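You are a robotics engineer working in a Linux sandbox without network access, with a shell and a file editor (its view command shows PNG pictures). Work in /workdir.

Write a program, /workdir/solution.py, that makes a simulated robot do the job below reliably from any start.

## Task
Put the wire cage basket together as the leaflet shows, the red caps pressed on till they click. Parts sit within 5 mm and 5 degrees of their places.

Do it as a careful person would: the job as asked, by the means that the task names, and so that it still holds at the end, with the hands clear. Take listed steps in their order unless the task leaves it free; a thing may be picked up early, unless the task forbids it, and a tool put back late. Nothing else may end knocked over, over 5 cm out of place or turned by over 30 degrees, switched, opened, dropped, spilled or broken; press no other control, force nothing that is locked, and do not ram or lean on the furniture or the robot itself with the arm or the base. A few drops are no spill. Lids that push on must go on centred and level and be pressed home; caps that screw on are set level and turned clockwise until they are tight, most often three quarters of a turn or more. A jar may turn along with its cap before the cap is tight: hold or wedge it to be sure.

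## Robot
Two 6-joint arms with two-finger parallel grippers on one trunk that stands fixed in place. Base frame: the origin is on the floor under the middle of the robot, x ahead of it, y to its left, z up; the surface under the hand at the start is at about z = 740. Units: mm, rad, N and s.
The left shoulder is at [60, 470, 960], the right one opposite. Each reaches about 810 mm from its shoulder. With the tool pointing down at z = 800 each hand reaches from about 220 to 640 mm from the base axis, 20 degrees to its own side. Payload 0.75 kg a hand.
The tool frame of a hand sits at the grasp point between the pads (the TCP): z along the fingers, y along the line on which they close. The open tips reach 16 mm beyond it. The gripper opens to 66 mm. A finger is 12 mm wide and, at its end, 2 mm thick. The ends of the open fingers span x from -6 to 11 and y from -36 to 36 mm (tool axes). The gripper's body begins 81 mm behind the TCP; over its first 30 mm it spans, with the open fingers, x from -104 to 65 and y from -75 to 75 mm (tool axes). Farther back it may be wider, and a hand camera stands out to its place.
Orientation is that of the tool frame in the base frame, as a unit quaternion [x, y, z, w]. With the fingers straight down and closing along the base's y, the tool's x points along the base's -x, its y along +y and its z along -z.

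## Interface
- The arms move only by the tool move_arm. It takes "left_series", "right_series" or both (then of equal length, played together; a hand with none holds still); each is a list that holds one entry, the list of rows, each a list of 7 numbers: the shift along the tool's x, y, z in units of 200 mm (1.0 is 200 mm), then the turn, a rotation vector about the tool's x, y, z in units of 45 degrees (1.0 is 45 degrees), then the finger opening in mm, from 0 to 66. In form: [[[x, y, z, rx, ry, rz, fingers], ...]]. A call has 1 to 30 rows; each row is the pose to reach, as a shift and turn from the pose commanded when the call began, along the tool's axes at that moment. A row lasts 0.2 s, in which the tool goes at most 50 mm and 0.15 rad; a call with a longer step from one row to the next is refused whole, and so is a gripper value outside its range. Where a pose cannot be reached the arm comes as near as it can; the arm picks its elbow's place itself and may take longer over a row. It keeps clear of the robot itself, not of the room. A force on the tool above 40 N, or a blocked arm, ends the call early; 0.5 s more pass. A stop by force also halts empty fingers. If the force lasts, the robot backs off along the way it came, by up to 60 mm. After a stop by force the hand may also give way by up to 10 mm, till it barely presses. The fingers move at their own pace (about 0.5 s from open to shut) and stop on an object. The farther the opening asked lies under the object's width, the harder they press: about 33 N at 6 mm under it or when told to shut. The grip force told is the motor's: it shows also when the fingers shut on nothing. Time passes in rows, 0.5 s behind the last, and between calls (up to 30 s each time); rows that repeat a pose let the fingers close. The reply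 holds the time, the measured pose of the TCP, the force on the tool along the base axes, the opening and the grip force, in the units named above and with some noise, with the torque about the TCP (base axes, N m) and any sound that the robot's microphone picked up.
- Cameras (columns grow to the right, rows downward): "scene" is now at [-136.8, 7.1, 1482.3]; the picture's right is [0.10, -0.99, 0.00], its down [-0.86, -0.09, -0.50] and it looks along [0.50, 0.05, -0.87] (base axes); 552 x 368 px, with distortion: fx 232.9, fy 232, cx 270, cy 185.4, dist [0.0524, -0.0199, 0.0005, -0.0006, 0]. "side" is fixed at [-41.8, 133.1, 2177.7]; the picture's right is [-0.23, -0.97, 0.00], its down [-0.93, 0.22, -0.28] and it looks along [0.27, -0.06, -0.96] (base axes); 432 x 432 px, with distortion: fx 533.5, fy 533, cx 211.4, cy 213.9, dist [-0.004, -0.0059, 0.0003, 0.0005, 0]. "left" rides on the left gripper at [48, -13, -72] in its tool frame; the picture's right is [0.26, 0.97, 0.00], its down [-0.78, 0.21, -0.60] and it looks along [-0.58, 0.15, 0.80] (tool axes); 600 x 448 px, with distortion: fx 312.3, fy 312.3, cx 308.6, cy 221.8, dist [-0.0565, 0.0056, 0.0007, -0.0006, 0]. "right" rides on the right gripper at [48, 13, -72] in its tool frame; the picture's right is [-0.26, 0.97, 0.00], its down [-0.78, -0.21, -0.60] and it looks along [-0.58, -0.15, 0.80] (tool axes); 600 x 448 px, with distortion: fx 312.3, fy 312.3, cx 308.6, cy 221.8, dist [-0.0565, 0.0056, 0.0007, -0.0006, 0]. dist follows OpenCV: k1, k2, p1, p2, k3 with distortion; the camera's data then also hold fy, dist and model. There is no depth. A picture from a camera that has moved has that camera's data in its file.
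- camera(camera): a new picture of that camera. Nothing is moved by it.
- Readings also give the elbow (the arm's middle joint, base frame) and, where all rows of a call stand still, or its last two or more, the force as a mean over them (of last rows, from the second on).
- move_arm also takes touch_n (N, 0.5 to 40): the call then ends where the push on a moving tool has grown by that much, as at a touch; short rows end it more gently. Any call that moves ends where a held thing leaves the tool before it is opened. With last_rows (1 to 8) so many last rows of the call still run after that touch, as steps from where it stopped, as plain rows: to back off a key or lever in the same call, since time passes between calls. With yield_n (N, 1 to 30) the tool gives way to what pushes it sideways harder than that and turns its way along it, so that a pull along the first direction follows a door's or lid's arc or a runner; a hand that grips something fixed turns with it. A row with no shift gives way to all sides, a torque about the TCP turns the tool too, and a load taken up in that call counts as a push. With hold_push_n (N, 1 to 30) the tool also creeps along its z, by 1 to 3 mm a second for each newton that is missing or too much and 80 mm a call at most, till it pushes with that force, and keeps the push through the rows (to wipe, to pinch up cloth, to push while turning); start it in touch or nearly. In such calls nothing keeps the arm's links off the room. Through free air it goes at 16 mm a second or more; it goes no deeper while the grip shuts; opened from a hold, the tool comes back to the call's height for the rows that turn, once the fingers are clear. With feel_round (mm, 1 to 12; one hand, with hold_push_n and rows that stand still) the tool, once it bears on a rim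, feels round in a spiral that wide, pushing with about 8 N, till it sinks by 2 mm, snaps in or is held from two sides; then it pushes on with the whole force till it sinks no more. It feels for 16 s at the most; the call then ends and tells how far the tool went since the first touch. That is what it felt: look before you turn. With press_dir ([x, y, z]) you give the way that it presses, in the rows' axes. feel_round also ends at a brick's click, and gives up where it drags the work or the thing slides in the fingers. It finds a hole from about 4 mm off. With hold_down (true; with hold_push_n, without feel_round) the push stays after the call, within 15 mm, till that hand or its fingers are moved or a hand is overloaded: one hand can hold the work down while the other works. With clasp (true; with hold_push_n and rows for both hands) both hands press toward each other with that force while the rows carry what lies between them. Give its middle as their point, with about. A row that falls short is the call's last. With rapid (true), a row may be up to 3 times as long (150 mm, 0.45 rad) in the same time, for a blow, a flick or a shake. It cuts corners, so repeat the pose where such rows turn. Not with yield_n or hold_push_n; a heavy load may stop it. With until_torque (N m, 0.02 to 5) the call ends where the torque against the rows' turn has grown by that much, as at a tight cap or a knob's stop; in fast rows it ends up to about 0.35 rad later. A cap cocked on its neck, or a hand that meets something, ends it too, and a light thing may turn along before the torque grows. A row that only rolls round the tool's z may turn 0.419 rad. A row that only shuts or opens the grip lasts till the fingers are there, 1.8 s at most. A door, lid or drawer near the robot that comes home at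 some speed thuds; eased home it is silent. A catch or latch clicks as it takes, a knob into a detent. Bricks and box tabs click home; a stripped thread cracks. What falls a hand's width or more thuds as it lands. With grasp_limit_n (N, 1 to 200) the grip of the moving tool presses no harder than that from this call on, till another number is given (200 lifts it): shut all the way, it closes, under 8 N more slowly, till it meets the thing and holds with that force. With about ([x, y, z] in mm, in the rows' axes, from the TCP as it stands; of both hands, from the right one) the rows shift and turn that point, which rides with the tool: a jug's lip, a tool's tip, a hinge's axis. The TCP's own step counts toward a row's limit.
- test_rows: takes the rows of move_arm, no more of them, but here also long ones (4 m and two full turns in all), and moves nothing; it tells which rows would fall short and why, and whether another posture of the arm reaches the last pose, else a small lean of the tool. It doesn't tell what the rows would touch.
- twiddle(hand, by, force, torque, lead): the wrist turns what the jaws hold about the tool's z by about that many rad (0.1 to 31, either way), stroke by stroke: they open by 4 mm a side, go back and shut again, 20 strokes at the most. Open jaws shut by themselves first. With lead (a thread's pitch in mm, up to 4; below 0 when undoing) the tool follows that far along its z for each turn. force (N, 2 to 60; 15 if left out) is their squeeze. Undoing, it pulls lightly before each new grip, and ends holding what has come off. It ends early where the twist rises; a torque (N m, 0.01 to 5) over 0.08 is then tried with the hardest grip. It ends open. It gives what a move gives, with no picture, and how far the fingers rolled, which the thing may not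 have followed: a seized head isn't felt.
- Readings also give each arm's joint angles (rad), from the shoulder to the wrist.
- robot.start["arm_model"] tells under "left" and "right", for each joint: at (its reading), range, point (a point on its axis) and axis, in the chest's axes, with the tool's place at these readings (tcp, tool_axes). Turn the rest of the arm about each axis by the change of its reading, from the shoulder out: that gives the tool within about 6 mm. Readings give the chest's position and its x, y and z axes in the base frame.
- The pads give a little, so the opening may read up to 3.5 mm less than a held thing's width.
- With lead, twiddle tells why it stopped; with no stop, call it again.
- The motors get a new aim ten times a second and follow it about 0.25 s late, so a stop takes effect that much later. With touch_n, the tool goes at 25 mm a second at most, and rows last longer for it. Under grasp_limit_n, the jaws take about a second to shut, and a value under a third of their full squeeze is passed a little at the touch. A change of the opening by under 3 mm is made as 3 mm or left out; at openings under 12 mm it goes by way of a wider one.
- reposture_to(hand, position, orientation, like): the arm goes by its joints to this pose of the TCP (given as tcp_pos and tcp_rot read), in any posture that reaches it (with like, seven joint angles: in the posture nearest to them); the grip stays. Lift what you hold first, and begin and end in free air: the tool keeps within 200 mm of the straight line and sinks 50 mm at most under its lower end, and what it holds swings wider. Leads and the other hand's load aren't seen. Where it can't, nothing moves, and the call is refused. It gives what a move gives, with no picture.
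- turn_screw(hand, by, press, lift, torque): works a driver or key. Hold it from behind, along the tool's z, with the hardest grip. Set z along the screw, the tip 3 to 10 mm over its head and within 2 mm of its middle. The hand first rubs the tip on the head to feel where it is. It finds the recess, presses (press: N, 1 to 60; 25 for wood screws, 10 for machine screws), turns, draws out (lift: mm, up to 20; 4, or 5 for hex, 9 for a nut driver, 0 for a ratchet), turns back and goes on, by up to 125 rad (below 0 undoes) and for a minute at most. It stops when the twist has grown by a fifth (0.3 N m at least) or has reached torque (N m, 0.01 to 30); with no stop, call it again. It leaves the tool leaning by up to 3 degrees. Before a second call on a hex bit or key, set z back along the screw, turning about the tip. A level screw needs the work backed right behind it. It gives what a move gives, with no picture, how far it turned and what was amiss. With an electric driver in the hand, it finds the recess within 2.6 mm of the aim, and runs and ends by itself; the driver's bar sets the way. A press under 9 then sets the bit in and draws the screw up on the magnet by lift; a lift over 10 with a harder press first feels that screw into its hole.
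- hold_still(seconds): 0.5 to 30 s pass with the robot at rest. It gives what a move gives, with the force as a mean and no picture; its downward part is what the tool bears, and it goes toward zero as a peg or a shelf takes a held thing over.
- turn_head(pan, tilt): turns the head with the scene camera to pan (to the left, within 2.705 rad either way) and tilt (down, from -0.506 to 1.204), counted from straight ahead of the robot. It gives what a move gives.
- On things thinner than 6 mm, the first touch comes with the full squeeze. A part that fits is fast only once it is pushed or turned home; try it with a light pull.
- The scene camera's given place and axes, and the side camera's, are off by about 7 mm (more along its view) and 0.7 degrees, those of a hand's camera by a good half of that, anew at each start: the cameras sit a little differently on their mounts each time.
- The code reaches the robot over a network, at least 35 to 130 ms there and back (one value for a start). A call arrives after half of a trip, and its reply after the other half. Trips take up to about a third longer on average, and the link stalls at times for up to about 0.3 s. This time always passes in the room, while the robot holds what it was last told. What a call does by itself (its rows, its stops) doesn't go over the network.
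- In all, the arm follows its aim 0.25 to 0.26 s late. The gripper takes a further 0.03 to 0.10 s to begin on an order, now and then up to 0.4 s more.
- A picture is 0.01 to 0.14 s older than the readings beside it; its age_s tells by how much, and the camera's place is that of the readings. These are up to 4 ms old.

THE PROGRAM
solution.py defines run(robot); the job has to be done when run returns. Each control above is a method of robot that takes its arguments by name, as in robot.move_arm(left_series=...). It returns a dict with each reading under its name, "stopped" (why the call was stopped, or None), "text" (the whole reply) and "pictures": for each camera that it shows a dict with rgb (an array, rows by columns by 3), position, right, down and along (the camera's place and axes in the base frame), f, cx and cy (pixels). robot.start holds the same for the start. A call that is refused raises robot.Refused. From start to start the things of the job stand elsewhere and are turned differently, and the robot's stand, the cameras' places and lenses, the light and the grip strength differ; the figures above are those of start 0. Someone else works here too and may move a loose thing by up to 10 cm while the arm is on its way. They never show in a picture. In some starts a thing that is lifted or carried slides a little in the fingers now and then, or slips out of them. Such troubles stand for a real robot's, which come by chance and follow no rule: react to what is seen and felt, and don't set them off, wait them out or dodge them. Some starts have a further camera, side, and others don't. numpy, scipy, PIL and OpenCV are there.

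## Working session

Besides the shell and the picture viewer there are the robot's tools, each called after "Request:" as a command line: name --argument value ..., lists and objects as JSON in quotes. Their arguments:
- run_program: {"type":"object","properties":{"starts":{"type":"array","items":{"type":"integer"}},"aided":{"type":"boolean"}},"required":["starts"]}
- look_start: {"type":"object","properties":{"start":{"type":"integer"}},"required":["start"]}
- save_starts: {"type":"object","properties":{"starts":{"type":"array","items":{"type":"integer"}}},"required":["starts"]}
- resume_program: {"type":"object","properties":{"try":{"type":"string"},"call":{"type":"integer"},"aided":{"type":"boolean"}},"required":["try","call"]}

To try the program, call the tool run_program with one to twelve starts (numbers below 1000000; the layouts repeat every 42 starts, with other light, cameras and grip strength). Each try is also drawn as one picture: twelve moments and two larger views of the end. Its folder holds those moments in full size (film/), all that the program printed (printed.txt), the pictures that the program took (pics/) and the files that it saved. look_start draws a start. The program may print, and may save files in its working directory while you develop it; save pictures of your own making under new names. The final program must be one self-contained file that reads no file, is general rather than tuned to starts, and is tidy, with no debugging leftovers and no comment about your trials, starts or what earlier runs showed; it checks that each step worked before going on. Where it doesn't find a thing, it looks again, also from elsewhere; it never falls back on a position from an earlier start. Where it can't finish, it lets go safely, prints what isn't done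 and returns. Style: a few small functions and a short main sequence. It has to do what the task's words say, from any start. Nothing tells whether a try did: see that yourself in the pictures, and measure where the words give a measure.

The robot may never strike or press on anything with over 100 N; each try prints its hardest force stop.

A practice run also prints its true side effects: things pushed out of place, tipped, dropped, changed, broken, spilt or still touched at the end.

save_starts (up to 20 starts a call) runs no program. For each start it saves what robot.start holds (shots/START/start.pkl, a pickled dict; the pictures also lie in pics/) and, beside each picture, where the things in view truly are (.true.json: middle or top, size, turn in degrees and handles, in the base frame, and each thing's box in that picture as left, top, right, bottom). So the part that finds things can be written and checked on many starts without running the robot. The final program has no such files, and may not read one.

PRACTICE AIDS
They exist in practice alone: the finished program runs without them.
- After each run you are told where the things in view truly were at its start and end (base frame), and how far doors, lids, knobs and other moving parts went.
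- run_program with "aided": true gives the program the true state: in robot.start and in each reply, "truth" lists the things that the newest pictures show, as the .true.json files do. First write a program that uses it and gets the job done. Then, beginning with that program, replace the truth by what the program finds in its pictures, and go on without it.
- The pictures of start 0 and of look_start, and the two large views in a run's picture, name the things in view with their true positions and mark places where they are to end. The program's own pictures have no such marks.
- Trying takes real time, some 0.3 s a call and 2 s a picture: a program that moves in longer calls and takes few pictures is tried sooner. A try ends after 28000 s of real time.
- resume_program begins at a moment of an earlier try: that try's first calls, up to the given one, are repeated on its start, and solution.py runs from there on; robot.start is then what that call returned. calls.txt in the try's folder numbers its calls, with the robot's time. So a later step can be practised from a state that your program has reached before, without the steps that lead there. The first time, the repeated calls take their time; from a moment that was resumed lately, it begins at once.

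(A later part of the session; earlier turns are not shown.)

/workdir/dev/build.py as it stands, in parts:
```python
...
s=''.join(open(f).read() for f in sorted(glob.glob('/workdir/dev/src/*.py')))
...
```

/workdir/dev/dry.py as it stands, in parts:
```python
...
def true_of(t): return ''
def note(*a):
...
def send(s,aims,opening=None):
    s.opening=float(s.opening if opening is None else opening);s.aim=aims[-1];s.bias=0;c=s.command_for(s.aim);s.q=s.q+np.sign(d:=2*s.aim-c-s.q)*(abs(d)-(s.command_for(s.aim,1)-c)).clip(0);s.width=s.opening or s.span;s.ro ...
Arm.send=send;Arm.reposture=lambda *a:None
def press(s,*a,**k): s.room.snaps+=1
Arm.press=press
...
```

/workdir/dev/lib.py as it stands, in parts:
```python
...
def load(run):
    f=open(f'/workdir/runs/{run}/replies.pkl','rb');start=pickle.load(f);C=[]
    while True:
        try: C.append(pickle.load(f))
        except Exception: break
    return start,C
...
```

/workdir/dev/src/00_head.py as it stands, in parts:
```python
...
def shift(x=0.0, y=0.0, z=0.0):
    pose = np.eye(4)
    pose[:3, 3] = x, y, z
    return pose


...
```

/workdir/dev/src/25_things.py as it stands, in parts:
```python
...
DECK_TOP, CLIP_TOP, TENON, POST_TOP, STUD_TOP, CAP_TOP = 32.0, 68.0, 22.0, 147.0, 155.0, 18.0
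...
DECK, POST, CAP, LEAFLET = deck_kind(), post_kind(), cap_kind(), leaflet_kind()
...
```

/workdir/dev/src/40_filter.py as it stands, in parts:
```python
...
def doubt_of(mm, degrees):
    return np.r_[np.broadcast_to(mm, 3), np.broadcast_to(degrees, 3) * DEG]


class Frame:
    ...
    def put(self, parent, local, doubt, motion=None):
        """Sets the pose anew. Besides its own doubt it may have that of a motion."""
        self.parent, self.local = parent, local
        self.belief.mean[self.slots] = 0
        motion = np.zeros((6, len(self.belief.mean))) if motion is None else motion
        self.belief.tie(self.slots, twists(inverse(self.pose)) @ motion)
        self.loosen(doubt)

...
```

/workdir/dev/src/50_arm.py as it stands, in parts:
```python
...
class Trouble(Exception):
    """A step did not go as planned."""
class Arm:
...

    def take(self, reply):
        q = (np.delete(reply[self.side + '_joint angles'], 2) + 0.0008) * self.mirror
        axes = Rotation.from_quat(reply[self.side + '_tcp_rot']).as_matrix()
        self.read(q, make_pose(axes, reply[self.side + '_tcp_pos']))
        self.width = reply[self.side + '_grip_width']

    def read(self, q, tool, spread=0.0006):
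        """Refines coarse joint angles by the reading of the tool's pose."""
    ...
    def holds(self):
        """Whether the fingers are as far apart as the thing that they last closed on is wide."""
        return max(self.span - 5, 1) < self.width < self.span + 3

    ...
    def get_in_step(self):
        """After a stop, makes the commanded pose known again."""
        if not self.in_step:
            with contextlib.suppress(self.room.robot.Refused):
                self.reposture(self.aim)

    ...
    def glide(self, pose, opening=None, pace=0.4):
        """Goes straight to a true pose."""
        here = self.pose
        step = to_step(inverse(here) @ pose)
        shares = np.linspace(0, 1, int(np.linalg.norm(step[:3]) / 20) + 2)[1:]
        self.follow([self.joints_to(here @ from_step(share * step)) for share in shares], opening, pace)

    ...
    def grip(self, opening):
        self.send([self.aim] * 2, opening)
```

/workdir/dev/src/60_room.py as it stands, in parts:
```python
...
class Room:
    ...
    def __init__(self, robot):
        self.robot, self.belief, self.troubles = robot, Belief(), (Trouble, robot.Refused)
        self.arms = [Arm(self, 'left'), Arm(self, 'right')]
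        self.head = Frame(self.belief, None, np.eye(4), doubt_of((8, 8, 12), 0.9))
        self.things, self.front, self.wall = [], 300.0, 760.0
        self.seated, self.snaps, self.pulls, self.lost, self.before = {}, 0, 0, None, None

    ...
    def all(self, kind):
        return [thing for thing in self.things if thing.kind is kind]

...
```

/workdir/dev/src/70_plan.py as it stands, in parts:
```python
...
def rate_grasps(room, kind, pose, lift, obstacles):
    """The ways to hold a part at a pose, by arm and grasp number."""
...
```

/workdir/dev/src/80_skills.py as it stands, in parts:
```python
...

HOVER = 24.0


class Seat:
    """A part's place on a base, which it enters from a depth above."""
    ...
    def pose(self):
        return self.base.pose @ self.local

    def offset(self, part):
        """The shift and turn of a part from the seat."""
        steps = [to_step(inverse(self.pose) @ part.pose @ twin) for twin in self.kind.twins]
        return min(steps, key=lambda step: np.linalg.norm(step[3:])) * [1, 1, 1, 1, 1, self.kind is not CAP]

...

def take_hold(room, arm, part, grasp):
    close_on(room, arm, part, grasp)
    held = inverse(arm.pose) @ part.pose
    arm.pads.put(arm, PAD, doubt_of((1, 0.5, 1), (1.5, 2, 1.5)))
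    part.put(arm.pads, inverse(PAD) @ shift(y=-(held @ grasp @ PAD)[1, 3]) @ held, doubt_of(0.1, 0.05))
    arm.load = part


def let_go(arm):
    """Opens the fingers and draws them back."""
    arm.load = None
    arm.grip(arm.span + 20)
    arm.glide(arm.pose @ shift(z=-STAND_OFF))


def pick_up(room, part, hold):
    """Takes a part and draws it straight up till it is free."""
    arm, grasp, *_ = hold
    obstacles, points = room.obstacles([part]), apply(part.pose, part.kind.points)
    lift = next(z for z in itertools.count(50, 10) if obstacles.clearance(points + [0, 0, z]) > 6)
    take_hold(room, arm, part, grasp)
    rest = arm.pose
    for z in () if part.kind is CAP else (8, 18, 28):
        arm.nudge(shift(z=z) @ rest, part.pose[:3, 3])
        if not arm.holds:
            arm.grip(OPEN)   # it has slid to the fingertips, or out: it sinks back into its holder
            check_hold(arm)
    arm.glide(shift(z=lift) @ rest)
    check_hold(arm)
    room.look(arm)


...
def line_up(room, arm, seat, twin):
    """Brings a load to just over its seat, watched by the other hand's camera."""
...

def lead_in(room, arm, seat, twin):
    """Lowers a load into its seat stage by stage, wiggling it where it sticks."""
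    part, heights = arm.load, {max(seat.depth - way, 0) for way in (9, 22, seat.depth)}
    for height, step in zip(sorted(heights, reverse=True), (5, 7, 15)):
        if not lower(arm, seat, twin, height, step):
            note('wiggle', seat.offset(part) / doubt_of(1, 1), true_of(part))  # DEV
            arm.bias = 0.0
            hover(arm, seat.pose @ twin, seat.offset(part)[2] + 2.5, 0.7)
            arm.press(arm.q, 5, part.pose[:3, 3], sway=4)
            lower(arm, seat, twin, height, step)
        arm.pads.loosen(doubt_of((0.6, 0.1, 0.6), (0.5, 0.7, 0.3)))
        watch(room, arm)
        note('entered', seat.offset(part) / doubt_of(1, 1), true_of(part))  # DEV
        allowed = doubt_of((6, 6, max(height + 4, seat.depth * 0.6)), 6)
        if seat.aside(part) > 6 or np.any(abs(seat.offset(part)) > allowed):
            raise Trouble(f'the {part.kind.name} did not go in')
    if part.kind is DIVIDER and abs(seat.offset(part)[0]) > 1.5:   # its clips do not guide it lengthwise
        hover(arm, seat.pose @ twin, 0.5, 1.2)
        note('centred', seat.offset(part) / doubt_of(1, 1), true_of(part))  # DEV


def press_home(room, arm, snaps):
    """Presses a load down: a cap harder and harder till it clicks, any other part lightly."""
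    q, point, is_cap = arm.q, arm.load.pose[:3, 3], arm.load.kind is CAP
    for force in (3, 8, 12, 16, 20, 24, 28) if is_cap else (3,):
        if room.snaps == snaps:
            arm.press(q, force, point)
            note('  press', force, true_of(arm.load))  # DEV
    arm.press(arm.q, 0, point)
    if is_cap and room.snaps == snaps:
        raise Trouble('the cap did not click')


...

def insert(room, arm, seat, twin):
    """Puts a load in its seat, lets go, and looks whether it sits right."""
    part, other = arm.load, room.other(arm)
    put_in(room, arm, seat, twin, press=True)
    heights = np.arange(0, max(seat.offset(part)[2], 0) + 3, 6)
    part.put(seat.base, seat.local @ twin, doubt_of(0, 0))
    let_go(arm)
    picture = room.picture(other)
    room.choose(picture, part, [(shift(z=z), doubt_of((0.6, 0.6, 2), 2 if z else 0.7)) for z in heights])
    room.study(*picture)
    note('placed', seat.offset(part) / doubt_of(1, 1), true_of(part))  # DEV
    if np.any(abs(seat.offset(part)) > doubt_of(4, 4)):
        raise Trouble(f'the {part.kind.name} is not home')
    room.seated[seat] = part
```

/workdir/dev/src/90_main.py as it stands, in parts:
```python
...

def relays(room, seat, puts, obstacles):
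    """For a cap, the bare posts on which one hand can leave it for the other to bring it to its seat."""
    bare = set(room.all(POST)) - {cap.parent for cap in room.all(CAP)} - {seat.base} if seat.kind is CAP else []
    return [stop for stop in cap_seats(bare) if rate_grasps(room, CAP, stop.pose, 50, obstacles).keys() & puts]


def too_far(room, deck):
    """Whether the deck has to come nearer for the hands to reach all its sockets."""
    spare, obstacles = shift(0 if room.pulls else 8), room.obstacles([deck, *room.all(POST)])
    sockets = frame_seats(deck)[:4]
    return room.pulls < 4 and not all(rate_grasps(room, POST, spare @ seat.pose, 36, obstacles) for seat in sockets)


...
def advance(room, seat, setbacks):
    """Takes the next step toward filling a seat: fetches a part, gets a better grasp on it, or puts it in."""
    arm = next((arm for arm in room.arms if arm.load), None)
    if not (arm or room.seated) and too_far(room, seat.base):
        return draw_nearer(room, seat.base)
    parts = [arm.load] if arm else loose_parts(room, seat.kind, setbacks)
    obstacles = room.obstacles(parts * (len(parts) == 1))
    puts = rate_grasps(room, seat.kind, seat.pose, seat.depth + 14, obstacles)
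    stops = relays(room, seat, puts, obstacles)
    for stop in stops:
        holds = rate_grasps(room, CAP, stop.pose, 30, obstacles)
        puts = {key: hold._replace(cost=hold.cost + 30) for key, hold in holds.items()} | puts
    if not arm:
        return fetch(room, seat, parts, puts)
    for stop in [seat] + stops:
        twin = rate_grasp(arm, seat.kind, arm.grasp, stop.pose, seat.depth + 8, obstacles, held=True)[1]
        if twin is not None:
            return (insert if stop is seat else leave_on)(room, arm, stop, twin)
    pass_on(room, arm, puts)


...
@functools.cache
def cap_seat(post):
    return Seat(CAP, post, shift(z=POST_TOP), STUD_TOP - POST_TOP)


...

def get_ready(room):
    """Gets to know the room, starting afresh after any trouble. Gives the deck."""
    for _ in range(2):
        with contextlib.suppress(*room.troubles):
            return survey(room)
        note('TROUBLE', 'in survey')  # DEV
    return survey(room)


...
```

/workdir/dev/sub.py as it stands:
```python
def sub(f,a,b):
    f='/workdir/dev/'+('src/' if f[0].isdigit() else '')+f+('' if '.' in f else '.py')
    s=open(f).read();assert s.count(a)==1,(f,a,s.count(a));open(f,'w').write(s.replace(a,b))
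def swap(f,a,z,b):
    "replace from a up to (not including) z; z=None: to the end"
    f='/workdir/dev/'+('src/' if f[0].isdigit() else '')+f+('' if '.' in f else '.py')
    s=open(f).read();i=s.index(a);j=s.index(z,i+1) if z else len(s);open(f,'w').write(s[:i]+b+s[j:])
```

```bash
cd /workdir/dev; cat src/70_plan.py; sed -n 84,140p src/60_room.py
```

```text
# ---------------------------------------------------------------- planning grasps and views

STAND_OFF, HAND_GAP = 55.0, 12.0
ATTITUDES = np.array([turn('z', yaw * DEG) @ turn('y', pitch * DEG) @ turn('x', roll * DEG) for yaw in range(0, 360, 20)
                      for pitch in range(-150, 181, 30) for roll in range(-90, 91, 30)])
Hold = collections.namedtuple('Hold', 'arm grasp q cost')


def strain(q):
    """The cost of a posture: none well inside the joints' ranges, endless at their ends."""
    spare = np.minimum(q - JOINT_LIMITS[0], JOINT_LIMITS[1] - q) - [0, 0.01, 0.2, 0, 0.05, 0.04]
    nearness = np.maximum(1 - spare / [0.1, 0.19, 0.5, 0.4, 0.3, 0.3], 0)
    return 9 * np.sum(np.where(spare < 0, np.inf, nearness ** 3), axis=-1)


def crowding(gaps, enough=16.0):
    return np.inf if gaps.min() < 1.5 else 12 * np.linalg.norm(np.maximum(1 - gaps / enough, 0) ** 3)


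def tipping(kind, grasp, a, b):
    """The cost of a panel's tipping over on the direct way from one posture to another."""
    q = np.moveaxis(np.linspace(a, b, 5), -1, 0)
    tool = turn('y', q[1] + q[2]) @ turn('z', q[3]) @ turn('y', q[4]) @ turn('z', q[5])
    upright = tool[..., 2, :3] @ (kind.up_at(grasp) @ grasp[:3, :3])
    return (kind in PANELS) * 30 * (upright[::4].min(0) - upright.min(0)) ** 2


def opening_for(kind, grasp):
    return kind.width_at(grasp) + 20


def cheapest(costs, surcharge):
    """The least cost and its index, given lower bounds and a function that works out the rest for an index."""
    best = np.inf, None
    for index in np.argsort(costs)[:200]:
        if costs[index] < best[0] - 0.1:
            best = min(best, (costs[index] + surcharge(index), index), key=lambda entry: entry[0])
    return best


def rate_grasp(arm, kind, grasp, pose, lift, obstacles, held=False):
    """The cost of holding a part at a pose and a lift above it, and the twin of that pose that is best for it."""
    def crowded(k):
        stages = (near[k], opening), ((near[k] + back[k]) / 2, opening), (back[k], OPEN)
        return crowding(np.min([obstacles.gaps(arm.points(q, hand_points(width))) for q, width in stages], axis=0))

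    tools, opening = pose @ kind.twins @ grasp, opening_for(kind, grasp)
    above, near, back = arm.joints_to(np.array([shift(z=lift) @ tools, tools, tools @ shift(z=-STAND_OFF)]))
    costs = np.max([strain(above), strain(near), strain(back) / 2], axis=0)
    cost, index = cheapest(costs + tipping(kind, grasp, arm.q, above) if held else costs, crowded)
    return cost, None if index is None else kind.twins[index]


def rate_grasps(room, kind, pose, lift, obstacles):
    """The ways to hold a part at a pose, by arm and grasp number."""
    holds = {}
    for arm, (number, (grasp, price)) in itertools.product(room.arms, enumerate(kind.grasps)):
        cost, twin = rate_grasp(arm, kind, grasp, pose, lift, obstacles)
        if twin is not None:
            holds[arm, number] = Hold(arm, twin @ grasp, arm.joints_to(pose @ twin @ grasp), cost + price)
    return holds


def by_cost(holds):
    return sorted(holds.values(), key=lambda hold: hold.cost)


def meeting_pose(room, part, holds):
    """A pose in the air at which both arms reach their grasps on a part: if it can be, low and well over the table,
    upright, and near the postures that the arms come from and go on to."""
    def crowded(k):
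        clouds = [hold.arm.points(q[k], hand_points(OPEN)) for hold, q in postures]
        links = [Boxes(hold.arm.bulk(q[k])[:2]) for hold, q in postures[::2]]
        apart = [links[0].clearance(clouds[2]), links[1].clearance(clouds[0])]
        return crowding(np.r_[apart, obstacles.gaps(np.r_[(*clouds, apply(poses[k], kind.points))])] - 20, 20)

    kind, obstacles = part.kind, room.obstacles([part])
    spots = np.array(list(itertools.product((30, 90, 150), (-70, 70), (160, 220, 280, 340))))
    places = np.array([shift(room.front + x, y, TABLE + z) for x, y, z in spots])
    poses = (places[:, None] @ ATTITUDES @ shift(*-kind.middle)).reshape(-1, 4, 4)
    postures = [(hold, hold.arm.joints_to(poses @ hold.grasp @ shift(z=-back)))
                for hold in holds for back in (0, STAND_OFF)]
    lean = 1 - poses[:, 2, :3] @ kind.up_at(holds[0].grasp) + abs(poses[:, 2, 1]) / 4
    costs = sum(strain(q) / 2 + abs(q[:, 3]) / 10 + abs(q - hold.q).sum(1) / 12 for hold, q in postures)
    costs += (15 if kind in PANELS else 2) * lean
    costs += np.repeat(spots[:, 2] / 150 + ((spots[:, 0] - 150) / 80) ** 2, len(ATTITUDES))
    for hold, q in postures[::2]:
        tips = tipping(part.kind, hold.grasp, hold.q, q[costs < np.inf]) * (hold.q is not PARKED)
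        costs[costs < np.inf] += np.where(tips < 6, tips, np.inf)
    index = cheapest(costs, crowded)[1]
    return None if index is None else poses[index]


def hands_apart(kind, grasp, other, gap):
    boxes = Boxes([(grasp, hand_bulk(kind.width_at(grasp) + 10))])
    stages = (0, opening_for(kind, other)), (STAND_OFF, OPEN)
    return all(boxes.clearance(apply(other @ shift(z=-back), hand_points(width))) > gap for back, width in stages)


def plan_meeting(room, part, given, taken, gap):
    """The twin of the taker's grasp with which a part can be handed over, and the part's pose for that; or None."""
    for grasp in part.kind.twins @ taken.grasp:
        if hands_apart(part.kind, given.grasp, grasp, gap):
            pose = meeting_pose(room, part, [given, taken._replace(grasp=grasp)])
            if pose is not None:
                return grasp, pose


def plan_handover(room, part, given, puts, gap):
    """A meeting after which the other arm can place a part, or else hand it back for that; or None."""
    kind, taker = part.kind, room.other(given.arm)
    lasts = [twin @ put.grasp for put in by_cost(puts) if put.arm is given.arm for twin in kind.twins][:60]
    middles = (Hold(taker, grasp, PARKED, price) for grasp, price in sorted(kind.grasps, key=lambda entry: entry[1])
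               if any(hands_apart(kind, given.grasp, twin @ grasp, gap) for twin in kind.twins)
               and any(hands_apart(kind, grasp, last, HAND_GAP) for last in lasts))
    holds = itertools.chain((put for put in by_cost(puts) if put.arm is taker), middles)
    return next(filter(None, (plan_meeting(room, part, given, taken, gap) for taken in holds)), None)


def plan_pick(room, parts, puts):
    """Which of some parts to pick up and how, given the holds that can put it in place; or None."""
    picks = [(part, key, pick) for part in parts
             for key, pick in rate_grasps(room, part.kind, part.pose, 50, room.obstacles([part])).items()]
    plans = []
    for (part, key, pick), (put_key, put) in itertools.product(picks, puts.items()):
        if key == put_key:
            extra = tipping(part.kind, pick.grasp, pick.q, put.q) - part.kind.grasps[key[1]][1]
            plans.append((pick.cost + put.cost + extra, part, pick, None))
        elif put.arm is not pick.arm and part.kind is not CAP:
            plans.append((pick.cost + put.cost + 5, part, pick, put))
    for rank, (cost, part, pick, taken) in enumerate(sorted(plans, key=lambda plan: plan[0])):
        if not taken or rank < 5000 and plan_meeting(room, part, pick, taken, HAND_GAP):
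            note('plan', part.kind.name, cost, pick.arm.side, describe(pick.grasp), bool(taken))  # DEV
            return part, pick
    for part, _, pick in sorted(picks, key=lambda entry: entry[2].cost)[:60]:
        if plan_handover(room, part, pick, puts, HAND_GAP - 2):
            note('plan', part.kind.name, 100 + pick.cost, pick.arm.side, describe(pick.grasp))  # DEV
            return part, pick
    dump('noplan', (room, parts, puts))  # DEV


def gazes(arm, target, distances, obstacles):
    """Postures from which an arm's camera has a point in the free part of its picture."""
    heading = np.arctan2(*(target - arm.shoulder)[1::-1]) / DEG + arm.belief.random.uniform(-10, 10)
    for distance, swing, tilt in itertools.product(distances, (0, -25, 25, -50, 50, -75, 75), (25, 0, 50, -20)):
        seen = apply(arm.camera.local, np.array([0, -0.28, 0.96]) * distance)
        q = arm.joints_to(grasp_at(target, heading + swing, tilt) @ PAD @ shift(*-seen))
        if strain(q) < 4 and obstacles.clearance(arm.points(q, hand_points(OPEN))) > 30:
            yield q


def relative_motion(thing, other, points):
    """How points move with one thing against another, per unit of each of the belief's corrections."""
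    motion = thing.locate()[1] - other.locate()[1]
    return np.concatenate([twists(shift(*-point))[:3] @ motion for point in points])


def turn_to(room, arm, target, motion, drop=0.0, distances=(180, 230, 290, 360, 440, 530)):
    """Brings an arm's camera to where its picture of a point tells most about some motion.
    It leaves room for the other hand to go down by a drop, and to draw back."""
    belief, here, root = room.belief, arm.q, room.belief.root()

    def doubt_left(q):
        arm.q = q
        samples = belief.visible(arm.lens, arm.camera, room.things, room.screens(arm))
        before_deck = hidden(9 * samples['point'], DECK.far, inverse(arm.camera.pose) @ room.all(DECK)[0].pose)
        samples, arm.q = select(samples, ~before_deck | (samples['tone'] != WIRE)), here
        of_load = np.array([thing is other.load for thing in room.things])[samples['thing']]
        shown = 300 + of_load * samples['weight'] @ np.sqrt(abs(samples['point'][:, 2]))
        return np.sum(motion @ narrowed(root, samples['rate'] @ root, samples['trust'] / 3) * motion) / shown ** 2

    other = room.other(arm)
    leeway = [shift(z=-down) @ other.pose @ shift(z=-back) for down in (0, drop) for back in (0, STAND_OFF)]
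    obstacles = room.obstacles(more=[bulk for tool in leeway for bulk in other.bulk(other.joints_to(tool))])
    postures = list(itertools.islice(gazes(arm, target, distances, obstacles), 28))
    if len(postures) < 3: note('few gazes', len(postures))  # DEV
    if postures:
        travel(room, arm, min(postures, key=doubt_left), OPEN)
            fits = belief.observe(*picture, self.things, self.screens(picture[1].parent))
            score = sum(seen * (share - 0.25) for seen, share in map(fits.get, riders)) - belief.surprise / 10
            score += (number == 0) * favour * (2 + 0.15 * abs(score))
            best = max(best, (score, state, number), key=lambda entry: entry[0])
        belief.mean, belief.cov, frame.local = best[1]
        if best[2]: note('chose', best[2], 'for', riders[0].kind.name)  # DEV

    def relax(self, scale):
        """Lets a little doubt creep back in, so that no false match is believed for good."""
        for arm in self.arms:
            self.belief.fade(arm.offsets, 1, scale * 0.015 * DEG)
            arm.camera.loosen(scale * doubt_of(0.02, 0.005))
        for thing in self.things:
            thing.loosen(scale * (doubt_of(0.03, 0.03) if thing.parent else doubt_of((0.1, 0.1, 0), (0, 0, 0.06))))

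    def obstacles(self, but=(), more=()):
        """The table, the wall, the robot's stand and the things."""
        fixed = [(0, 2000, -2000, 2000, 0, TABLE), (self.wall, 2000, -2000, 2000, 0, 2000),
                 (-900, 185, -900, 900, 0, 835)]
        things = [(thing.pose, thing.kind.bulk) for thing in self.things if thing not in but]
        return Boxes([(np.eye(4), fixed), *things, *more])


def gauge_camera(room, arm):
    """Learns where a hand's camera sits from the outlines of its fingers."""
    for opening in (24, OPEN):
        arm.grip(opening)
        arm.pads.put(arm, np.eye(4), doubt_of(0.15, 0.05))
        arm.pads.kind = Kind('fingers', finger_shape(arm.width, True), HAND_BULK)
        room.belief.observe(*room.picture(arm), [arm.pads], [])
    arm.pads.kind = None
```

```bash
cd /workdir/dev; cat > /tmp/e.py <<'E'
from sub import *
sub('60_room',"self.seated, self.snaps, self.pulls, self.lost, self.before = {}, 0, 0, None, None","self.seated, self.set_on, self.pulls, self.lost, self.before = {}, {}, 0, None, None")
sub('60_room','''    def take(self, reply):
        for arm in self.arms:
            arm.take(reply)
        self.snaps += 'snap' in reply['text'] or 'click' in reply['text']
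''','''    def take(self, reply):
        """Takes in a reply. A click, whenever it comes, means that the cap last set on a post is fast on it."""
        for arm in self.arms:
            arm.take(reply)
        if 'snap' in reply['text'] or 'click' in reply['text']:
            self.seated |= self.set_on
''')
sub('80_skills','''    take_hold(room, arm, part, grasp)
    rest = arm.pose
''','''    take_hold(room, arm, part, grasp)
    if part in room.set_on.values():
        arm.listen()
    if part in room.seated.values():
        return let_go(arm)
    rest = arm.pose
''')
sub('80_skills','"""Takes a part and draws it straight up till it is free."""','"""Takes a part and draws it straight up till it is free. A cap that clicks on as it is taken is left there."""')
sub('80_skills','''def lead_in(room, arm, seat, twin):
    """Lowers a load into its seat stage by stage, wiggling it where it sticks."""
    part, heights = arm.load, {max(seat.depth - way, 0) for way in (9, 22, seat.depth)}
''','''def lead_in(room, arm, seat, twin, gap):
    """Lowers a load stage by stage into its seat, all but a gap, wiggling it where it sticks."""
    part, heights = arm.load, {max(seat.depth - way, gap) for way in (9, 22, seat.depth)}
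''')
swap('80_skills','def press_home','def insert','''def press_home(room, arm, seat):
    """Presses a load down: a cap harder and harder till it clicks, any other part lightly."""
    q, point = arm.q, arm.load.pose[:3, 3]
    for force in (3, 8, 12, 16, 20, 24, 28) if seat.kind is CAP else (3,):
        if seat not in room.seated:
            arm.press(q, force, point)
            note('  press', force, true_of(arm.load))  # DEV
    arm.press(arm.q, 0, point)
    if seat.kind is CAP and seat not in room.seated:
        raise Trouble('the cap did not click')


def put_in(room, arm, seat, twin, gap=0.0):
    """Brings a load into a seat, and presses it home unless a gap is to stay. If it does not go in, it is drawn out
    again; but a cap that has clicked stays for good."""
    room.set_on = {seat: arm.load} if seat.base.kind is POST else {}
    line_up(room, arm, seat, twin)
    try:
        lead_in(room, arm, seat, twin, gap)
        if not gap:
            press_home(room, arm, seat)
    except Trouble:
        arm.get_in_step()
        arm.listen()
        if seat not in room.seated:
            if arm.holds:
                arm.glide(shift(z=seat.depth + HOVER + 10 - seat.offset(arm.load)[2]) @ arm.pose, pace=0.2)
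            raise


def leave_on(room, arm, seat, twin):
    """Leaves a cap lying loose on a seat, easing off first so that it does not click on."""
    note('plan relay', seat.pose[:3, 3])  # DEV
    put_in(room, arm, seat, twin, gap=1.5)
    if FORCE_SNAP and seat.base.kind is POST and sum(s.kind is CAP for s in room.seated) == FORCE_SNAP - 1: press_home(room, arm, seat)  # DEV
    arm.press(arm.q, 0, arm.load.pose[:3, 3])
    arm.load.put(seat.base, seat.local, doubt_of(1, 1))
    let_go(arm)


''')
sub('80_skills',"put_in(room, arm, seat, twin, press=True)","put_in(room, arm, seat, twin)")
sub('80_skills',"HOVER = 24.0\n","HOVER = 24.0\nFORCE_SNAP = 0  # DEV\n")
sub('50_arm','''        self.send([self.aim] * 2, opening)''','''        self.send([self.aim] * 2, opening)

    def listen(self):
        """Stands still for a moment, since a sound that came after a move is told only with the next one."""
        self.send([self.aim] * 2)''')
sub('dry',"def press(s,*a,**k): s.room.snaps+=1","def press(s,q,f,*a,**k):\n    if f: s.room.seated|=s.room.set_on\nimport os;FORCE_SNAP=int(os.environ.get('FS',0))")
E
PYTHONPATH=. python3 /tmp/e.py; head -12 plantest.py | cut -c1-200; cat build.py; export OMP_NUM_THREADS=1 OPENBLAS_NUM_THREADS=1; (FS=1 timeout 560 python3 dry.py 0 6 13 14 18 > /tmp/d1.txt 2>&1 &  FS=1 timeout 560 python3 dry.py 21 25 30 35 36 > /tmp/d2.txt 2>&1; wait); cat /tmp/d1.txt /tmp/d2.txt
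```

```text
exec(open('/workdir/dev/lib.py').read())
import json
class Fake:
    Refused=OSError
    def __init__(s,n): s.start=pickle.load(open(f'/workdir/shots/{n}/start.pkl','rb'))
def truths(n):
    o={}
    for f in glob.glob(f'/workdir/shots/{n}/**/*.true.json',recursive=True):
        t=json.load(open(f));t=t['things'] if isinstance(t,dict) else t
        for x in t: o[x['name'],tuple(x['centre'])]=x
    return list(o.values())
def fake_room(n):
import sys,glob,re
mode=sys.argv[1];extra=sys.argv[2:]
s=''.join(open(f).read() for f in sorted(glob.glob('/workdir/dev/src/*.py')))
if mode=='final':
    s=''.join(l for l in s.splitlines(True) if not l.rstrip().endswith('# DEV')).rstrip()+'\n'
else:
    for f in extra: s+='\n'+open(f).read()
    s+='\n'+open('/workdir/dev/hooks.py').read()
compile(s,'solution.py','exec')
open('/workdir/solution.py','w').write(s);print(len(s.splitlines()),'lines')
0  p7H p0(t5) p0 p0(t6)(t7) d0 s0 s7H l6w l1 c8 c37R c4 c7 c10 | 750s cpu85
6  p2 p7H p0 p0 d0 s2 s0 l6w l1 c37R c40R c2 c10[the hands cannot bring a cap to its place]KeyError() | 684s cpu79
13  p7H p0 p2 p2^ d0 s0 s7H l5w l1 c10 c37R c3 c7 c9 | 741s cpu74
14  p5^ p8H p0 p7H d3 s14H s1 l11w l4w c10 c40R c4 c11 c13 | 740s cpu54
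18  p7H p0 p6^ p0(t5) d0 s0 s8H l5w l1 c12 c37R c3 c9 c7 | 732s cpu78
21  p0 p7H p0(t7) p0(t6) d0 s10 s0 l5w l1 c37R c39R c3 c9 c10 | 706s cpu80
25  p8H p1 p0 p0 d2 s1 s7H l8w l2 c9 c10 c7 c9 | 715s cpu65
30  p3 p8H p1 p8^H d0 s12H s0 l6w l1 c10 c39R c3 c10 c11 | 781s cpu69
35  p0 p7H p0(t7) p1 d1 s7H s0 l7w l2 c37R c39R c3 c9 c10 | 730s cpu64
36  p19H p1 p15^H p0 d4/36 s2 s8H l11H l4w c12 c37R c5 c8 c9 | 799s cpu65
```

```bash
cd /workdir/dev; export OMP_NUM_THREADS=1 OPENBLAS_NUM_THREADS=1; (FS=2 timeout 560 python3 dry.py 0 13 14 > /tmp/d1.txt 2>&1 &  FS=2 timeout 560 python3 dry.py 18 30 36 > /tmp/d2.txt 2>&1; wait); cat /tmp/d1.txt /tmp/d2.txt; sed -n 166,178p src/25_things.py; sed -n 25,45p src/68_route.py
```

```text
0  p7H p0(t5) p0 p0(t6)(t7) d0 s0 s7H l6w l1 c8 c37R c39R c8 c10 | 748s cpu73
13  p7H p0 p2 p2^ d0 s0 s7H l5w l1 c10 c37R c39R c5 c9 | 730s cpu62
14  p5^ p8H p0 p7H d3 s14H s1 l11w l4w c10 c40R c42R c19[the hands cannot bring a cap to its place]KeyError() | 703s cpu55
18  p7H p0 p6^ p0(t5) d0 s0 s8H l5w l1 c12 c37R c39R c6 c9 | 725s cpu63
30  p3 p8H p1 p8^H d0 s12H s0 l6w l1 c10 c39R c40R c8 c18 | 756s cpu59
36  p19H p1 p15^H p0 d4/36 s2 s8H l11H l4w c12 c37R[the hands cannot bring a cap to its place]KeyError() | 677s cpu112
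        shape.wire((x, 0, 9), (x, 0, height - 9), 1.5 if k % cells else 2.5, (30, 0, 0))
    for k, z in enumerate(np.linspace(2.5, height - 2.5, 4)):
        shape.wire((6 - end, 0, z), (end - 6, 0, z), 1.5 if k % 3 else 2.5, (0, 0, 40 if k < 3 else 200))
    grasps = panel_grasps(length, height, np.linspace(-end, end, 2 * cells + 1)[1::2])
    return Kind(name, shape, (-length / 2, length / 2, -3, 3, 0, height), None, 6, 2, grasps)


def cap_kind():
    shape = Shape().solid(circle(17.4, 0), circle(17.4, 16.3), tone=RED)
    grasps = [(grasp_at((0, 0, 13), 0, tilt), (tilt / 50) ** 2) for tilt in range(-175, 181, 5)]
    grasps += [(grasp_at((0, 0, 13), 0, side * tilt) @ shift(z=-4), 6) for side in (-1, 1) for tilt in range(12, 55, 3)]
    return Kind('cap', shape, (-17, 17, -17, 17, 0, CAP_TOP), None, 35, 48, grasps)

    """A function that tells how clear a posture is: for the arm and its load, and for a load that slides or falls."""
    riding, load = hand_points(opening), arm.load
    obstacles = room.obstacles([load], room.other(arm).bulk())
    if not load:
        return lambda q: [obstacles.clearance(arm.points(q, riding)), 99]
    held, up = inverse(arm.grasp), load.kind.up_at(arm.grasp)
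    riding = np.r_[riding, apply(held, load.kind.points)]
    pits = [(np.eye(4), (-900, room.front + 10, -900, 900, 0, 2000))]
    pits += [(deck.pose, (-115, 115, -75, 75, 0, 900)) for deck in room.all(DECK) if load.kind is CAP]
    hazards, droop = room.obstacles([load], pits), min(60, 1.2 * np.hypot(*(arm.grasp @ PAD)[:2, 3]))

    def gauge(q):
        pose = shift(z=-droop) @ arm.frames(q)[-1] @ held
        upright = 50 - np.arccos(np.clip(pose[2, :3] @ up, -1, 1)) / DEG * (load.kind in PANELS)
        safe = min(hazards.clearance(apply(pose, load.kind.points)), upright)
        return [obstacles.clearance(arm.points(q, riding)), safe]

    return gauge


def plan_route(arm, goal, gauge):
```

```bash
cd /workdir/dev; cat > /tmp/e.py <<'E'
from sub import *
swap('90_main','def relays','def too_far','''def relays(room, seat, puts, obstacles):
    """For a cap, the posts, bare or capped, on which it can be left and taken anew to bring it to its seat."""
    covered = {cap.parent for cap in room.all(CAP)} | {seat.base}
    tops = {part for part in room.seated.values() if seat.kind is CAP and part.kind in (POST, CAP)} - covered
    return [stop for stop in cap_seats(tops) if rate_grasps(room, CAP, stop.pose, 50, obstacles).keys() & puts]


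''')
sub('90_main','''        holds = rate_grasps(room, CAP, stop.pose, 30, obstacles)
        puts = {key: hold._replace(cost=hold.cost + 30) for key, hold in holds.items()} | puts
''','''        holds, detour = rate_grasps(room, CAP, stop.pose, 30, obstacles), 30 if stop.base.kind is POST else 90
        puts = {key: hold._replace(cost=hold.cost + detour) for key, hold in holds.items()} | puts
''')
swap('90_main','def cap_seat(post)','def get_ready','''def cap_seat(base):
    """A cap's place on a post, or on top of another cap."""
    height, depth = (POST_TOP, STUD_TOP - POST_TOP) if base.kind is POST else (CAP_TOP, 2.0)
    return Seat(CAP, base, shift(z=height), depth)


def cap_seats(bases):
    return [cap_seat(base) for base in sorted(bases, key=lambda base: (base.kind is CAP, -base.pose[1, 3]))]


''')
E
PYTHONPATH=. python3 /tmp/e.py; export OMP_NUM_THREADS=1 OPENBLAS_NUM_THREADS=1; (FS=2 timeout 560 python3 dry.py 14 36 > /tmp/d1.txt 2>&1 &  FS=1 timeout 560 python3 dry.py 6 0 > /tmp/d2.txt 2>&1; wait); cat /tmp/d1.txt /tmp/d2.txt; grep -n "snaps" *.py src/*.py | head
```

```text
14  p5^ p8H p0 p7H d3 s14H s1 l11w l4w c10 c40R c42R c19 c101R c4 | 778s cpu69
36  p19H p1 p15^H p0 d4/36 s2 s8H l11H l4w c12 c37R c97R c4 c9 | 804s cpu77
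6  p2 p7H p0 p0 d0 s2 s0 l6w l1 c37R c40R c2 c10 c109R c3 | 759s cpu112
0  p7H p0(t5) p0 p0(t6)(t7) d0 s0 s7H l6w l1 c8 c37R c4 c7 c10 | 750s cpu110
```

```bash
cd /workdir/dev; echo "FORCE_SNAP = 2" > /tmp/fs.py; python3 build.py dev /tmp/fs.py
```

```text
2094 lines
```

Request:
run_program --starts '[36,14,240]' --aided true

```text
start 36: the program ran to its end; ended at 1226 s after 633 calls; force stops 0; side effects: none; picture: runs/039_start36/film.png
truly, at the start (base frame, mm): basket deck middle [567.0, -17.0, 774.0], turned -101.0 degrees; corner post middle [668.0, -239.0, 825.0], turned -75.0 degrees; corner post middle [687.0, -308.0, 825.0], turned -75.0 degrees; corner post middle [590.0, -260.0, 825.0], turned -75.0 degrees; corner post middle [610.0, -330.0, 825.0], turned -75.0 degrees; long wire panel middle [663.0, 299.0, 813.0], turned -90.0 degrees; long wire panel middle [598.0, 298.0, 813.0], turned -90.0 degrees; short wire panel middle [533.0, 298.0, 813.0], turned -90.0 degrees; short wire panel middle [468.0, 297.0, 813.0], turned -90.0 degrees; low wire divider middle [403.0, 297.0, 800.0], turned -90.0 degrees; post cap middle [706.0, -439.0, 749.0], turned 42.0 degrees; post cap middle [503.0, -344.0, 749.0], turned -156.0 degrees; post cap middle [460.0, -421.0, 749.0], turned 62.0 degrees; post cap middle [639.0, -410.0, 749.0], turned -124.0 degrees
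truly, at the end (base frame, mm): basket deck middle [567.0, -17.0, 774.0], turned -101.0 degrees; corner post middle [504.0, 125.0, 827.0], turned 79.0 degrees; corner post middle [457.0, -127.0, 827.0], turned -101.0 degrees; corner post middle [678.0, 92.0, 827.0], turned -11.0 degrees; corner post middle [630.0, -159.0, 827.0], turned -101.0 degrees; long wire panel middle [481.0, -2.0, 833.0], turned -101.0 degrees; long wire panel middle [654.0, -34.0, 833.0], turned -101.0 degrees; short wire panel middle [591.0, 108.0, 833.0], turned -11.0 degrees; short wire panel middle [543.0, -143.0, 833.0], turned 169.0 degrees; low wire divider middle [567.0, -17.0, 820.0], turned -11.0 degrees; post cap middle [630.0, -159.0, 906.0], turned 74.0 degrees; post cap middle [457.0, -127.0, 906.0], turned 147.0 degrees; post cap middle [504.0, 125.0, 906.0], turned 22.0 degrees; post cap middle [678.0, 92.0, 906.0], turned 163.0 degrees
truly, parts that move: light switch rocker turns from -7 (shut) to 7 (open) degrees: 7 at the start, 7 to 7 on the way, 7 at the end

start 14: the program ran to its end; ended at 1411 s after 740 calls; force stops 0; side effects: none; picture: runs/039_start14/film.png
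truly, at the start (base frame, mm): basket deck middle [589.0, 55.0, 774.0], turned -87.0 degrees; corner post middle [610.0, -202.0, 825.0], turned -85.0 degrees; corner post middle [616.0, -274.0, 825.0], turned -85.0 degrees; corner post middle [530.0, -209.0, 825.0], turned -85.0 degrees; corner post middle [536.0, -281.0, 825.0], turned -85.0 degrees; long wire panel middle [692.0, 365.0, 813.0], turned -91.0 degrees; long wire panel middle [627.0, 367.0, 813.0], turned -91.0 degrees; short wire panel middle [562.0, 368.0, 813.0], turned -91.0 degrees; short wire panel middle [497.0, 370.0, 813.0], turned -91.0 degrees; low wire divider middle [431.0, 371.0, 800.0], turned -91.0 degrees; post cap middle [691.0, -177.0, 749.0], turned 162.0 degrees; post cap middle [419.0, -319.0, 749.0], turned -25.0 degrees; post cap middle [542.0, -422.0, 749.0], turned 51.0 degrees; post cap middle [421.0, -104.0, 749.0], turned -94.0 degrees; panel rack middle [561.0, 368.0, 765.0], turned -91.0 degrees
truly, at the end (base frame, mm): basket deck middle [589.0, 55.0, 774.0], turned -87.0 degrees; corner post middle [508.0, -78.0, 827.0], turned -87.0 degrees; corner post middle [494.0, 178.0, 827.0], turned 92.0 degrees; corner post middle [670.0, 187.0, 827.0], turned 92.0 degrees; corner post middle [684.0, -68.0, 827.0], turned -176.0 degrees; long wire panel middle [501.0, 49.0, 833.0], turned -87.0 degrees; long wire panel middle [677.0, 60.0, 833.0], turned -87.0 degrees; short wire panel middle [583.0, 183.0, 833.0], turned 3.0 degrees; short wire panel middle [595.0, -73.0, 833.0], turned -177.0 degrees; low wire divider middle [589.0, 56.0, 820.0], turned 3.0 degrees; post cap middle [684.0, -68.0, 906.0], turned -163.0 degrees; post cap middle [508.0, -78.0, 906.0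], turned -9.0 degrees; post cap middle [494.0, 178.0, 906.0], turned 50.0 degrees; post cap middle [670.0, 187.0, 906.0], turned -79.0 degrees

start 240: the program ran to its end; ended at 1219 s after 610 calls; force stops 0; side effects: none; picture: runs/039_start240/film.png
truly, at the start (base frame, mm): basket deck middle [534.0, 94.0, 774.0], turned -89.0 degrees; corner post middle [657.0, -181.0, 825.0], turned -83.0 degrees; corner post middle [665.0, -253.0, 825.0], turned -83.0 degrees; corner post middle [577.0, -190.0, 825.0], turned -83.0 degrees; corner post middle [585.0, -262.0, 825.0], turned -83.0 degrees; long wire panel middle [622.0, 422.0, 813.0], turned -86.0 degrees; long wire panel middle [558.0, 417.0, 813.0], turned -86.0 degrees; short wire panel middle [493.0, 412.0, 813.0], turned -86.0 degrees; short wire panel middle [428.0, 407.0, 813.0], turned -86.0 degrees; low wire divider middle [363.0, 402.0, 800.0], turned -86.0 degrees; post cap middle [408.0, -109.0, 749.0], turned 2.0 degrees; post cap middle [495.0, -310.0, 749.0], turned 70.0 degrees; post cap middle [376.0, -326.0, 749.0], turned 34.0 degrees; post cap middle [585.0, -108.0, 749.0], turned -75.0 degrees; panel rack middle [492.0, 412.0, 765.0], turned -86.0 degrees
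truly, at the end (base frame, mm): basket deck middle [534.0, 94.0, 774.0], turned -89.0 degrees; corner post middle [444.0, 220.0, 827.0], turned 1.0 degrees; corner post middle [448.0, -36.0, 827.0], turned -89.0 degrees; corner post middle [620.0, 223.0, 827.0], turned 90.0 degrees; corner post middle [624.0, -33.0, 827.0], turned -180.0 degrees; long wire panel middle [446.0, 92.0, 833.0], turned -89.0 degrees; long wire panel middle [622.0, 95.0, 833.0], turned -89.0 degrees; short wire panel middle [533.0, 222.0, 833.0], turned -179.0 degrees; short wire panel middle [534.0, -34.0, 833.0], turned 1.0 degrees; low wire divider middle [533.0, 92.0, 820.0], turned -179.0 degrees; post cap middle [620.0, 223.0, 906.0], turned -13.0 degrees; post cap middle [444.0, 220.0, 906.0], turned -43.0 degrees; post cap middle [448.0, -36.0, 906.0], turned -64.0 degrees; post cap middle [624.0, -33.0, 906.0], turned -124.0 degrees; light switch rocker middle [885.0, 400.0, 1243.0], turned to 7.0 degrees (shut -7.0, open 7.0)
truly, parts that move: light switch rocker turns from -7 (shut) to 7 (open) degrees: 7 at the start, 7 to 7 on the way, 7 at the end
```

```bash
cd /workdir; for s in 36 14 240; do echo == $s; awk '/plan cap/{p=1} p' runs/039_start$s/log.txt | grep -E "plan|entered|gripped|wiggle|snap|TROUBLE|placed|DONE|DROP" | cut -c1-130; done
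```

```text
== 36
[459 854s] plan cap 12.14 right at -0,13 lean 55 roll 0 tilt 55 False
[465 874s] gripped 34.20 est-true [1.8 0.5 0.2] yaw 62.0 tilt 0
[482 911s] entered [-0.9 -0.5  2.7 -0.4 -1.   0. ] est-true [0.6 2.8 1.4] yaw 22.0 tilt 3
[485 918s] !! move_arm ['heard: snap']
[489 924s] placed [-0.7 -0.3  0.5  0.4 -0.3 -0. ] est-true [0.6 2.5 1.2] yaw 22.0 tilt 0
[495 934s] plan cap 36.62 right at 0,13 lean 0 roll 0 tilt 0 False
[499 947s] TROUBLE the cap is not where it should be
[504 952s] plan cap 36.62 right at 0,13 lean 0 roll 0 tilt 0 False
[510 969s] gripped 34.20 est-true [0.7 1.3 0.2] yaw -155.0 tilt 0
[513 971s] plan relay [ 458.1 -125.2  897.6]
[525 996s] entered [-0.2  0.4  2.  -0.1  1.   0. ] est-true [0.8 3.1 0.6] yaw 147.0 tilt 2
[528 1002s] !! move_arm ['heard: snap']
[537 1018s] plan cap 96.88 right at 0,13 lean 5 roll 0 tilt -5 False
[543 1035s] gripped 34.20 est-true [-0.1  2.8  0.1] yaw -124.0 tilt 0
[546 1037s] plan relay [ 457.9 -124.5  915.2]
[558 1070s] entered [ 0.7 -0.4  2.8  0.4  0.7  0. ] est-true [ 1.3  3.  -0.4] yaw -168.0 tilt 3
[564 1087s] plan cap 4.41 left at 0,13 lean 65 roll 0 tilt 65 False
[570 1103s] gripped 34.50 est-true [-1.1  3.6  0.8] yaw -168.0 tilt 0
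[590 1141s] entered [-0.   0.5  1.1 -1.6 -0.4  0. ] est-true [ 1.   3.5 -0.4] yaw 163.0 tilt 2
[593 1147s] !! move_arm ['heard: snap']
[597 1153s] placed [ 0.  -0.  -0.7 -0.3  0.8 -0. ] est-true [ 0.6  3.5 -0.1] yaw 163.0 tilt 0
[602 1162s] plan cap 8.62 right at -0,13 lean 55 roll 0 tilt 55 False
[608 1176s] gripped 34.50 est-true [0.2 2.2 0.1] yaw 42.0 tilt 0
[624 1205s] entered [0.2 0.3 1.3 0.1 1.5 0. ] est-true [ 0.9  2.3 -0.5] yaw 73.0 tilt 3
[627 1211s] !! move_arm ['heard: snap']
[631 1217s] placed [ 0.2 -0.1 -0.5 -1.   0.3 -0. ] est-true [ 1.2  2.1 -0.2] yaw 74.0 tilt 0
[633 1226s] DONE
== 14
[492 926s] plan cap 9.59 left at 0,13 lean 55 roll 0 tilt 55 False
[498 945s] gripped 34.80 est-true [-0.1  2.4  0.2] yaw -94.0 tilt 0
[517 980s] entered [ 0.9  0.9  1.4 -0.3  0.3 -0. ] est-true [-0.8  0.7 -0.4] yaw -79.0 tilt 3
[520 986s] !! move_arm ['heard: snap']
[524 991s] placed [ 0.2  0.  -0.7 -0.1 -0.   0. ] est-true [-0.8  1.4 -0.6] yaw -79.0 tilt 0
[530 1000s] plan cap 39.31 right at 0,13 lean 50 roll 0 tilt 50 False
[536 1016s] gripped 34.20 est-true [ 2.5 -1.7  0.1] yaw -25.0 tilt 0
[538 1018s] plan relay [507.9 -78.  897.1]
[549 1039s] entered [0.6 0.3 1.8 2.4 1.5 0. ] est-true [-0.   0.8  0. ] yaw -10.0 tilt 3
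[553 1047s] !! move_arm ['heard: snap']
[561 1062s] plan cap 42.78 right at 0,13 lean 55 roll 0 tilt 55 False
[568 1077s] gripped 34.80 est-true [-0.3 -0.4 -0.9] yaw 52.0 tilt 0
[570 1079s] plan relay [684.  -67.2 896.9]
[590 1114s] entered [-0.3  0.7  2.1 -0.9  2.2 -0. ] est-true [-0.3  0.4  0.3] yaw 37.0 tilt 4
[595 1129s] plan cap 18.36 right at 0,13 lean 75 roll 0 tilt 75 False
[601 1141s] gripped 34.20 est-true [-1.2 -1.2  0.2] yaw 35.0 tilt 0
[615 1168s] wiggle [-2.6  0.3 23.5  0.5  0.5  0. ] est-true [-1.5  1.1  1.8] yaw 50.0 tilt 2
[625 1188s] entered [-0.9  1.8 12.3 -0.7 -0.6 -0. ] est-true [-1.7  0.7  2.5] yaw 50.0 tilt 3
[627 1193s] TROUBLE the cap did not go in
[650 1236s] wiggle [-0.6  0.8  3.2 -0.1 -1.2 -0. ] est-true [-1.6  0.7  1.5] yaw 50.0 tilt 3
[661 1257s] entered [-0.5  0.   4.1 -0.8 -0.5  0. ] est-true [-1.1  1.6  3.4] yaw 50.0 tilt 1
[664 1264s] !! move_arm ['heard: snap']
[668 1271s] placed [-0.1 -0.5  1.3  0.   0.6  0. ] est-true [-0.8  1.   1.6] yaw 50.0 tilt 0
[672 1280s] plan cap 101.75 right at -2,16 lean 39 roll 0 tilt 39 False
[682 1299s] gripped 34.50 est-true [-0.8  1.1 -1.1] yaw 162.0 tilt 0
[684 1300s] plan relay [507.1 -76.9 914.8]
[699 1328s] entered [-0.3  1.3  0.5  0.9  1.3  0. ] est-true [-0.5  0.   0.3] yaw -119.0 tilt 2
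[704 1343s] plan cap 3.55 right at 0,13 lean 60 roll 0 tilt -60 False
[714 1361s] gripped 34.20 est-true [-0.2 -0.9  0.9] yaw -119.0 tilt 0
[730 1388s] entered [ 0.7 -0.6  0.9 -1.2  1.5 -0. ] est-true [-0.4  0.9 -1.1] yaw -164.0 tilt 1
[733 1394s] !! move_arm ['heard: snap']
[737 1400s] placed [-0.1  0.1 -0.9 -0.5 -0.9 -0. ] est-true [-0.6  0.5 -0.9] yaw -163.0 tilt 0
[740 1410s] DONE
== 240
[446 859s] plan cap 8.85 left at -0,13 lean 55 roll 0 tilt 55 False
[452 882s] gripped 34.40 est-true [-2.4  1.5 -0.3] yaw 2.0 tilt 0
[468 918s] entered [-0.  -0.3  0.5 -1.8  1.  -0. ] est-true [ 0.1 -0.2 -0.2] yaw -13.0 tilt 1
[471 924s] !! move_arm ['heard: snap']
[475 930s] placed [-0.  -0.1 -0.4 -0.6 -0.3  0. ] est-true [-0.   0.1 -0.1] yaw -13.0 tilt 0
[481 939s] plan cap 38.42 right at 0,13 lean 15 roll 0 tilt 15 False
[487 956s] gripped 34.60 est-true [-2.9  1.8  0.2] yaw 34.0 tilt 0
[489 958s] plan relay [446.  -34.6 897.3]
[501 984s] entered [-0.4  0.6  1.1  1.9  2.2  0. ] est-true [-2.5 -0.2 -0.5] yaw -64.0 tilt 2
[504 990s] !! move_arm ['heard: snap']
[512 1005s] plan cap 40.02 right at -0,13 lean 55 roll 0 tilt 55 False
[518 1022s] gripped 34.00 est-true [-3.6 -0.9  0.2] yaw 70.0 tilt 0
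[520 1024s] plan relay [622.3 -34.4 897. ]
[533 1049s] entered [ 0.8 -0.1  3.3 -0.8  0.6 -0. ] est-true [-2.2 -1.1 -0.6] yaw 36.0 tilt 2
[538 1064s] plan cap 6.95 left at 0,13 lean 70 roll 0 tilt 70 False
[546 1081s] gripped 34.20 est-true [-4.7 -0.9  0.6] yaw 38.0 tilt 0
[562 1117s] entered [ 0.3  0.5  1.6 -0.5 -2.2 -0. ] est-true [-1.   0.4  0.1] yaw -44.0 tilt 3
[565 1123s] !! move_arm ['heard: snap']
[569 1128s] placed [ 0.5  0.2 -0.1 -0.5 -0.7 -0. ] est-true [-0.4  0.6  0.5] yaw -43.0 tilt 0
[573 1139s] plan cap 15.74 right at -0,13 lean 40 roll 0 tilt 40 False
[579 1156s] gripped 34.20 est-true [-4.  -1.7 -0. ] yaw -75.0 tilt 0
[593 1184s] wiggle [ 1.   0.5  6.9  0.2 -0.4  0. ] est-true [-1.6 -0.7 -0.8] yaw -123.0 tilt 2
[600 1198s] entered [-0.7 -0.2  0.8 -0.5  0.8 -0. ] est-true [-1.4 -0.4  0.1] yaw -123.0 tilt 2
[603 1204s] !! move_arm ['heard: snap']
[607 1210s] placed [-0.1 -0.1 -0.4  0.2  0.7 -0. ] est-true [-1.9 -0.5 -0.1] yaw -124.0 tilt 0
[610 1219s] DONE
```

```bash
cd /workdir/dev; cp -r src old/src040; python3 build.py final; cd ..; awk 'length>120' solution.py | wc -l; grep -n -E "DEV|note\(|dump\(|truth|FORCE_SNAP|snaps|open\(" solution.py; python3 -m pyflakes solution.py 2>&1 | head; diff dev/old/solution_030.py solution.py | grep -c '^[<>]'; cp solution.py dev/old/solution_040.py
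```

```text
1995 lines
0
python3.13: No module named pyflakes
80
```

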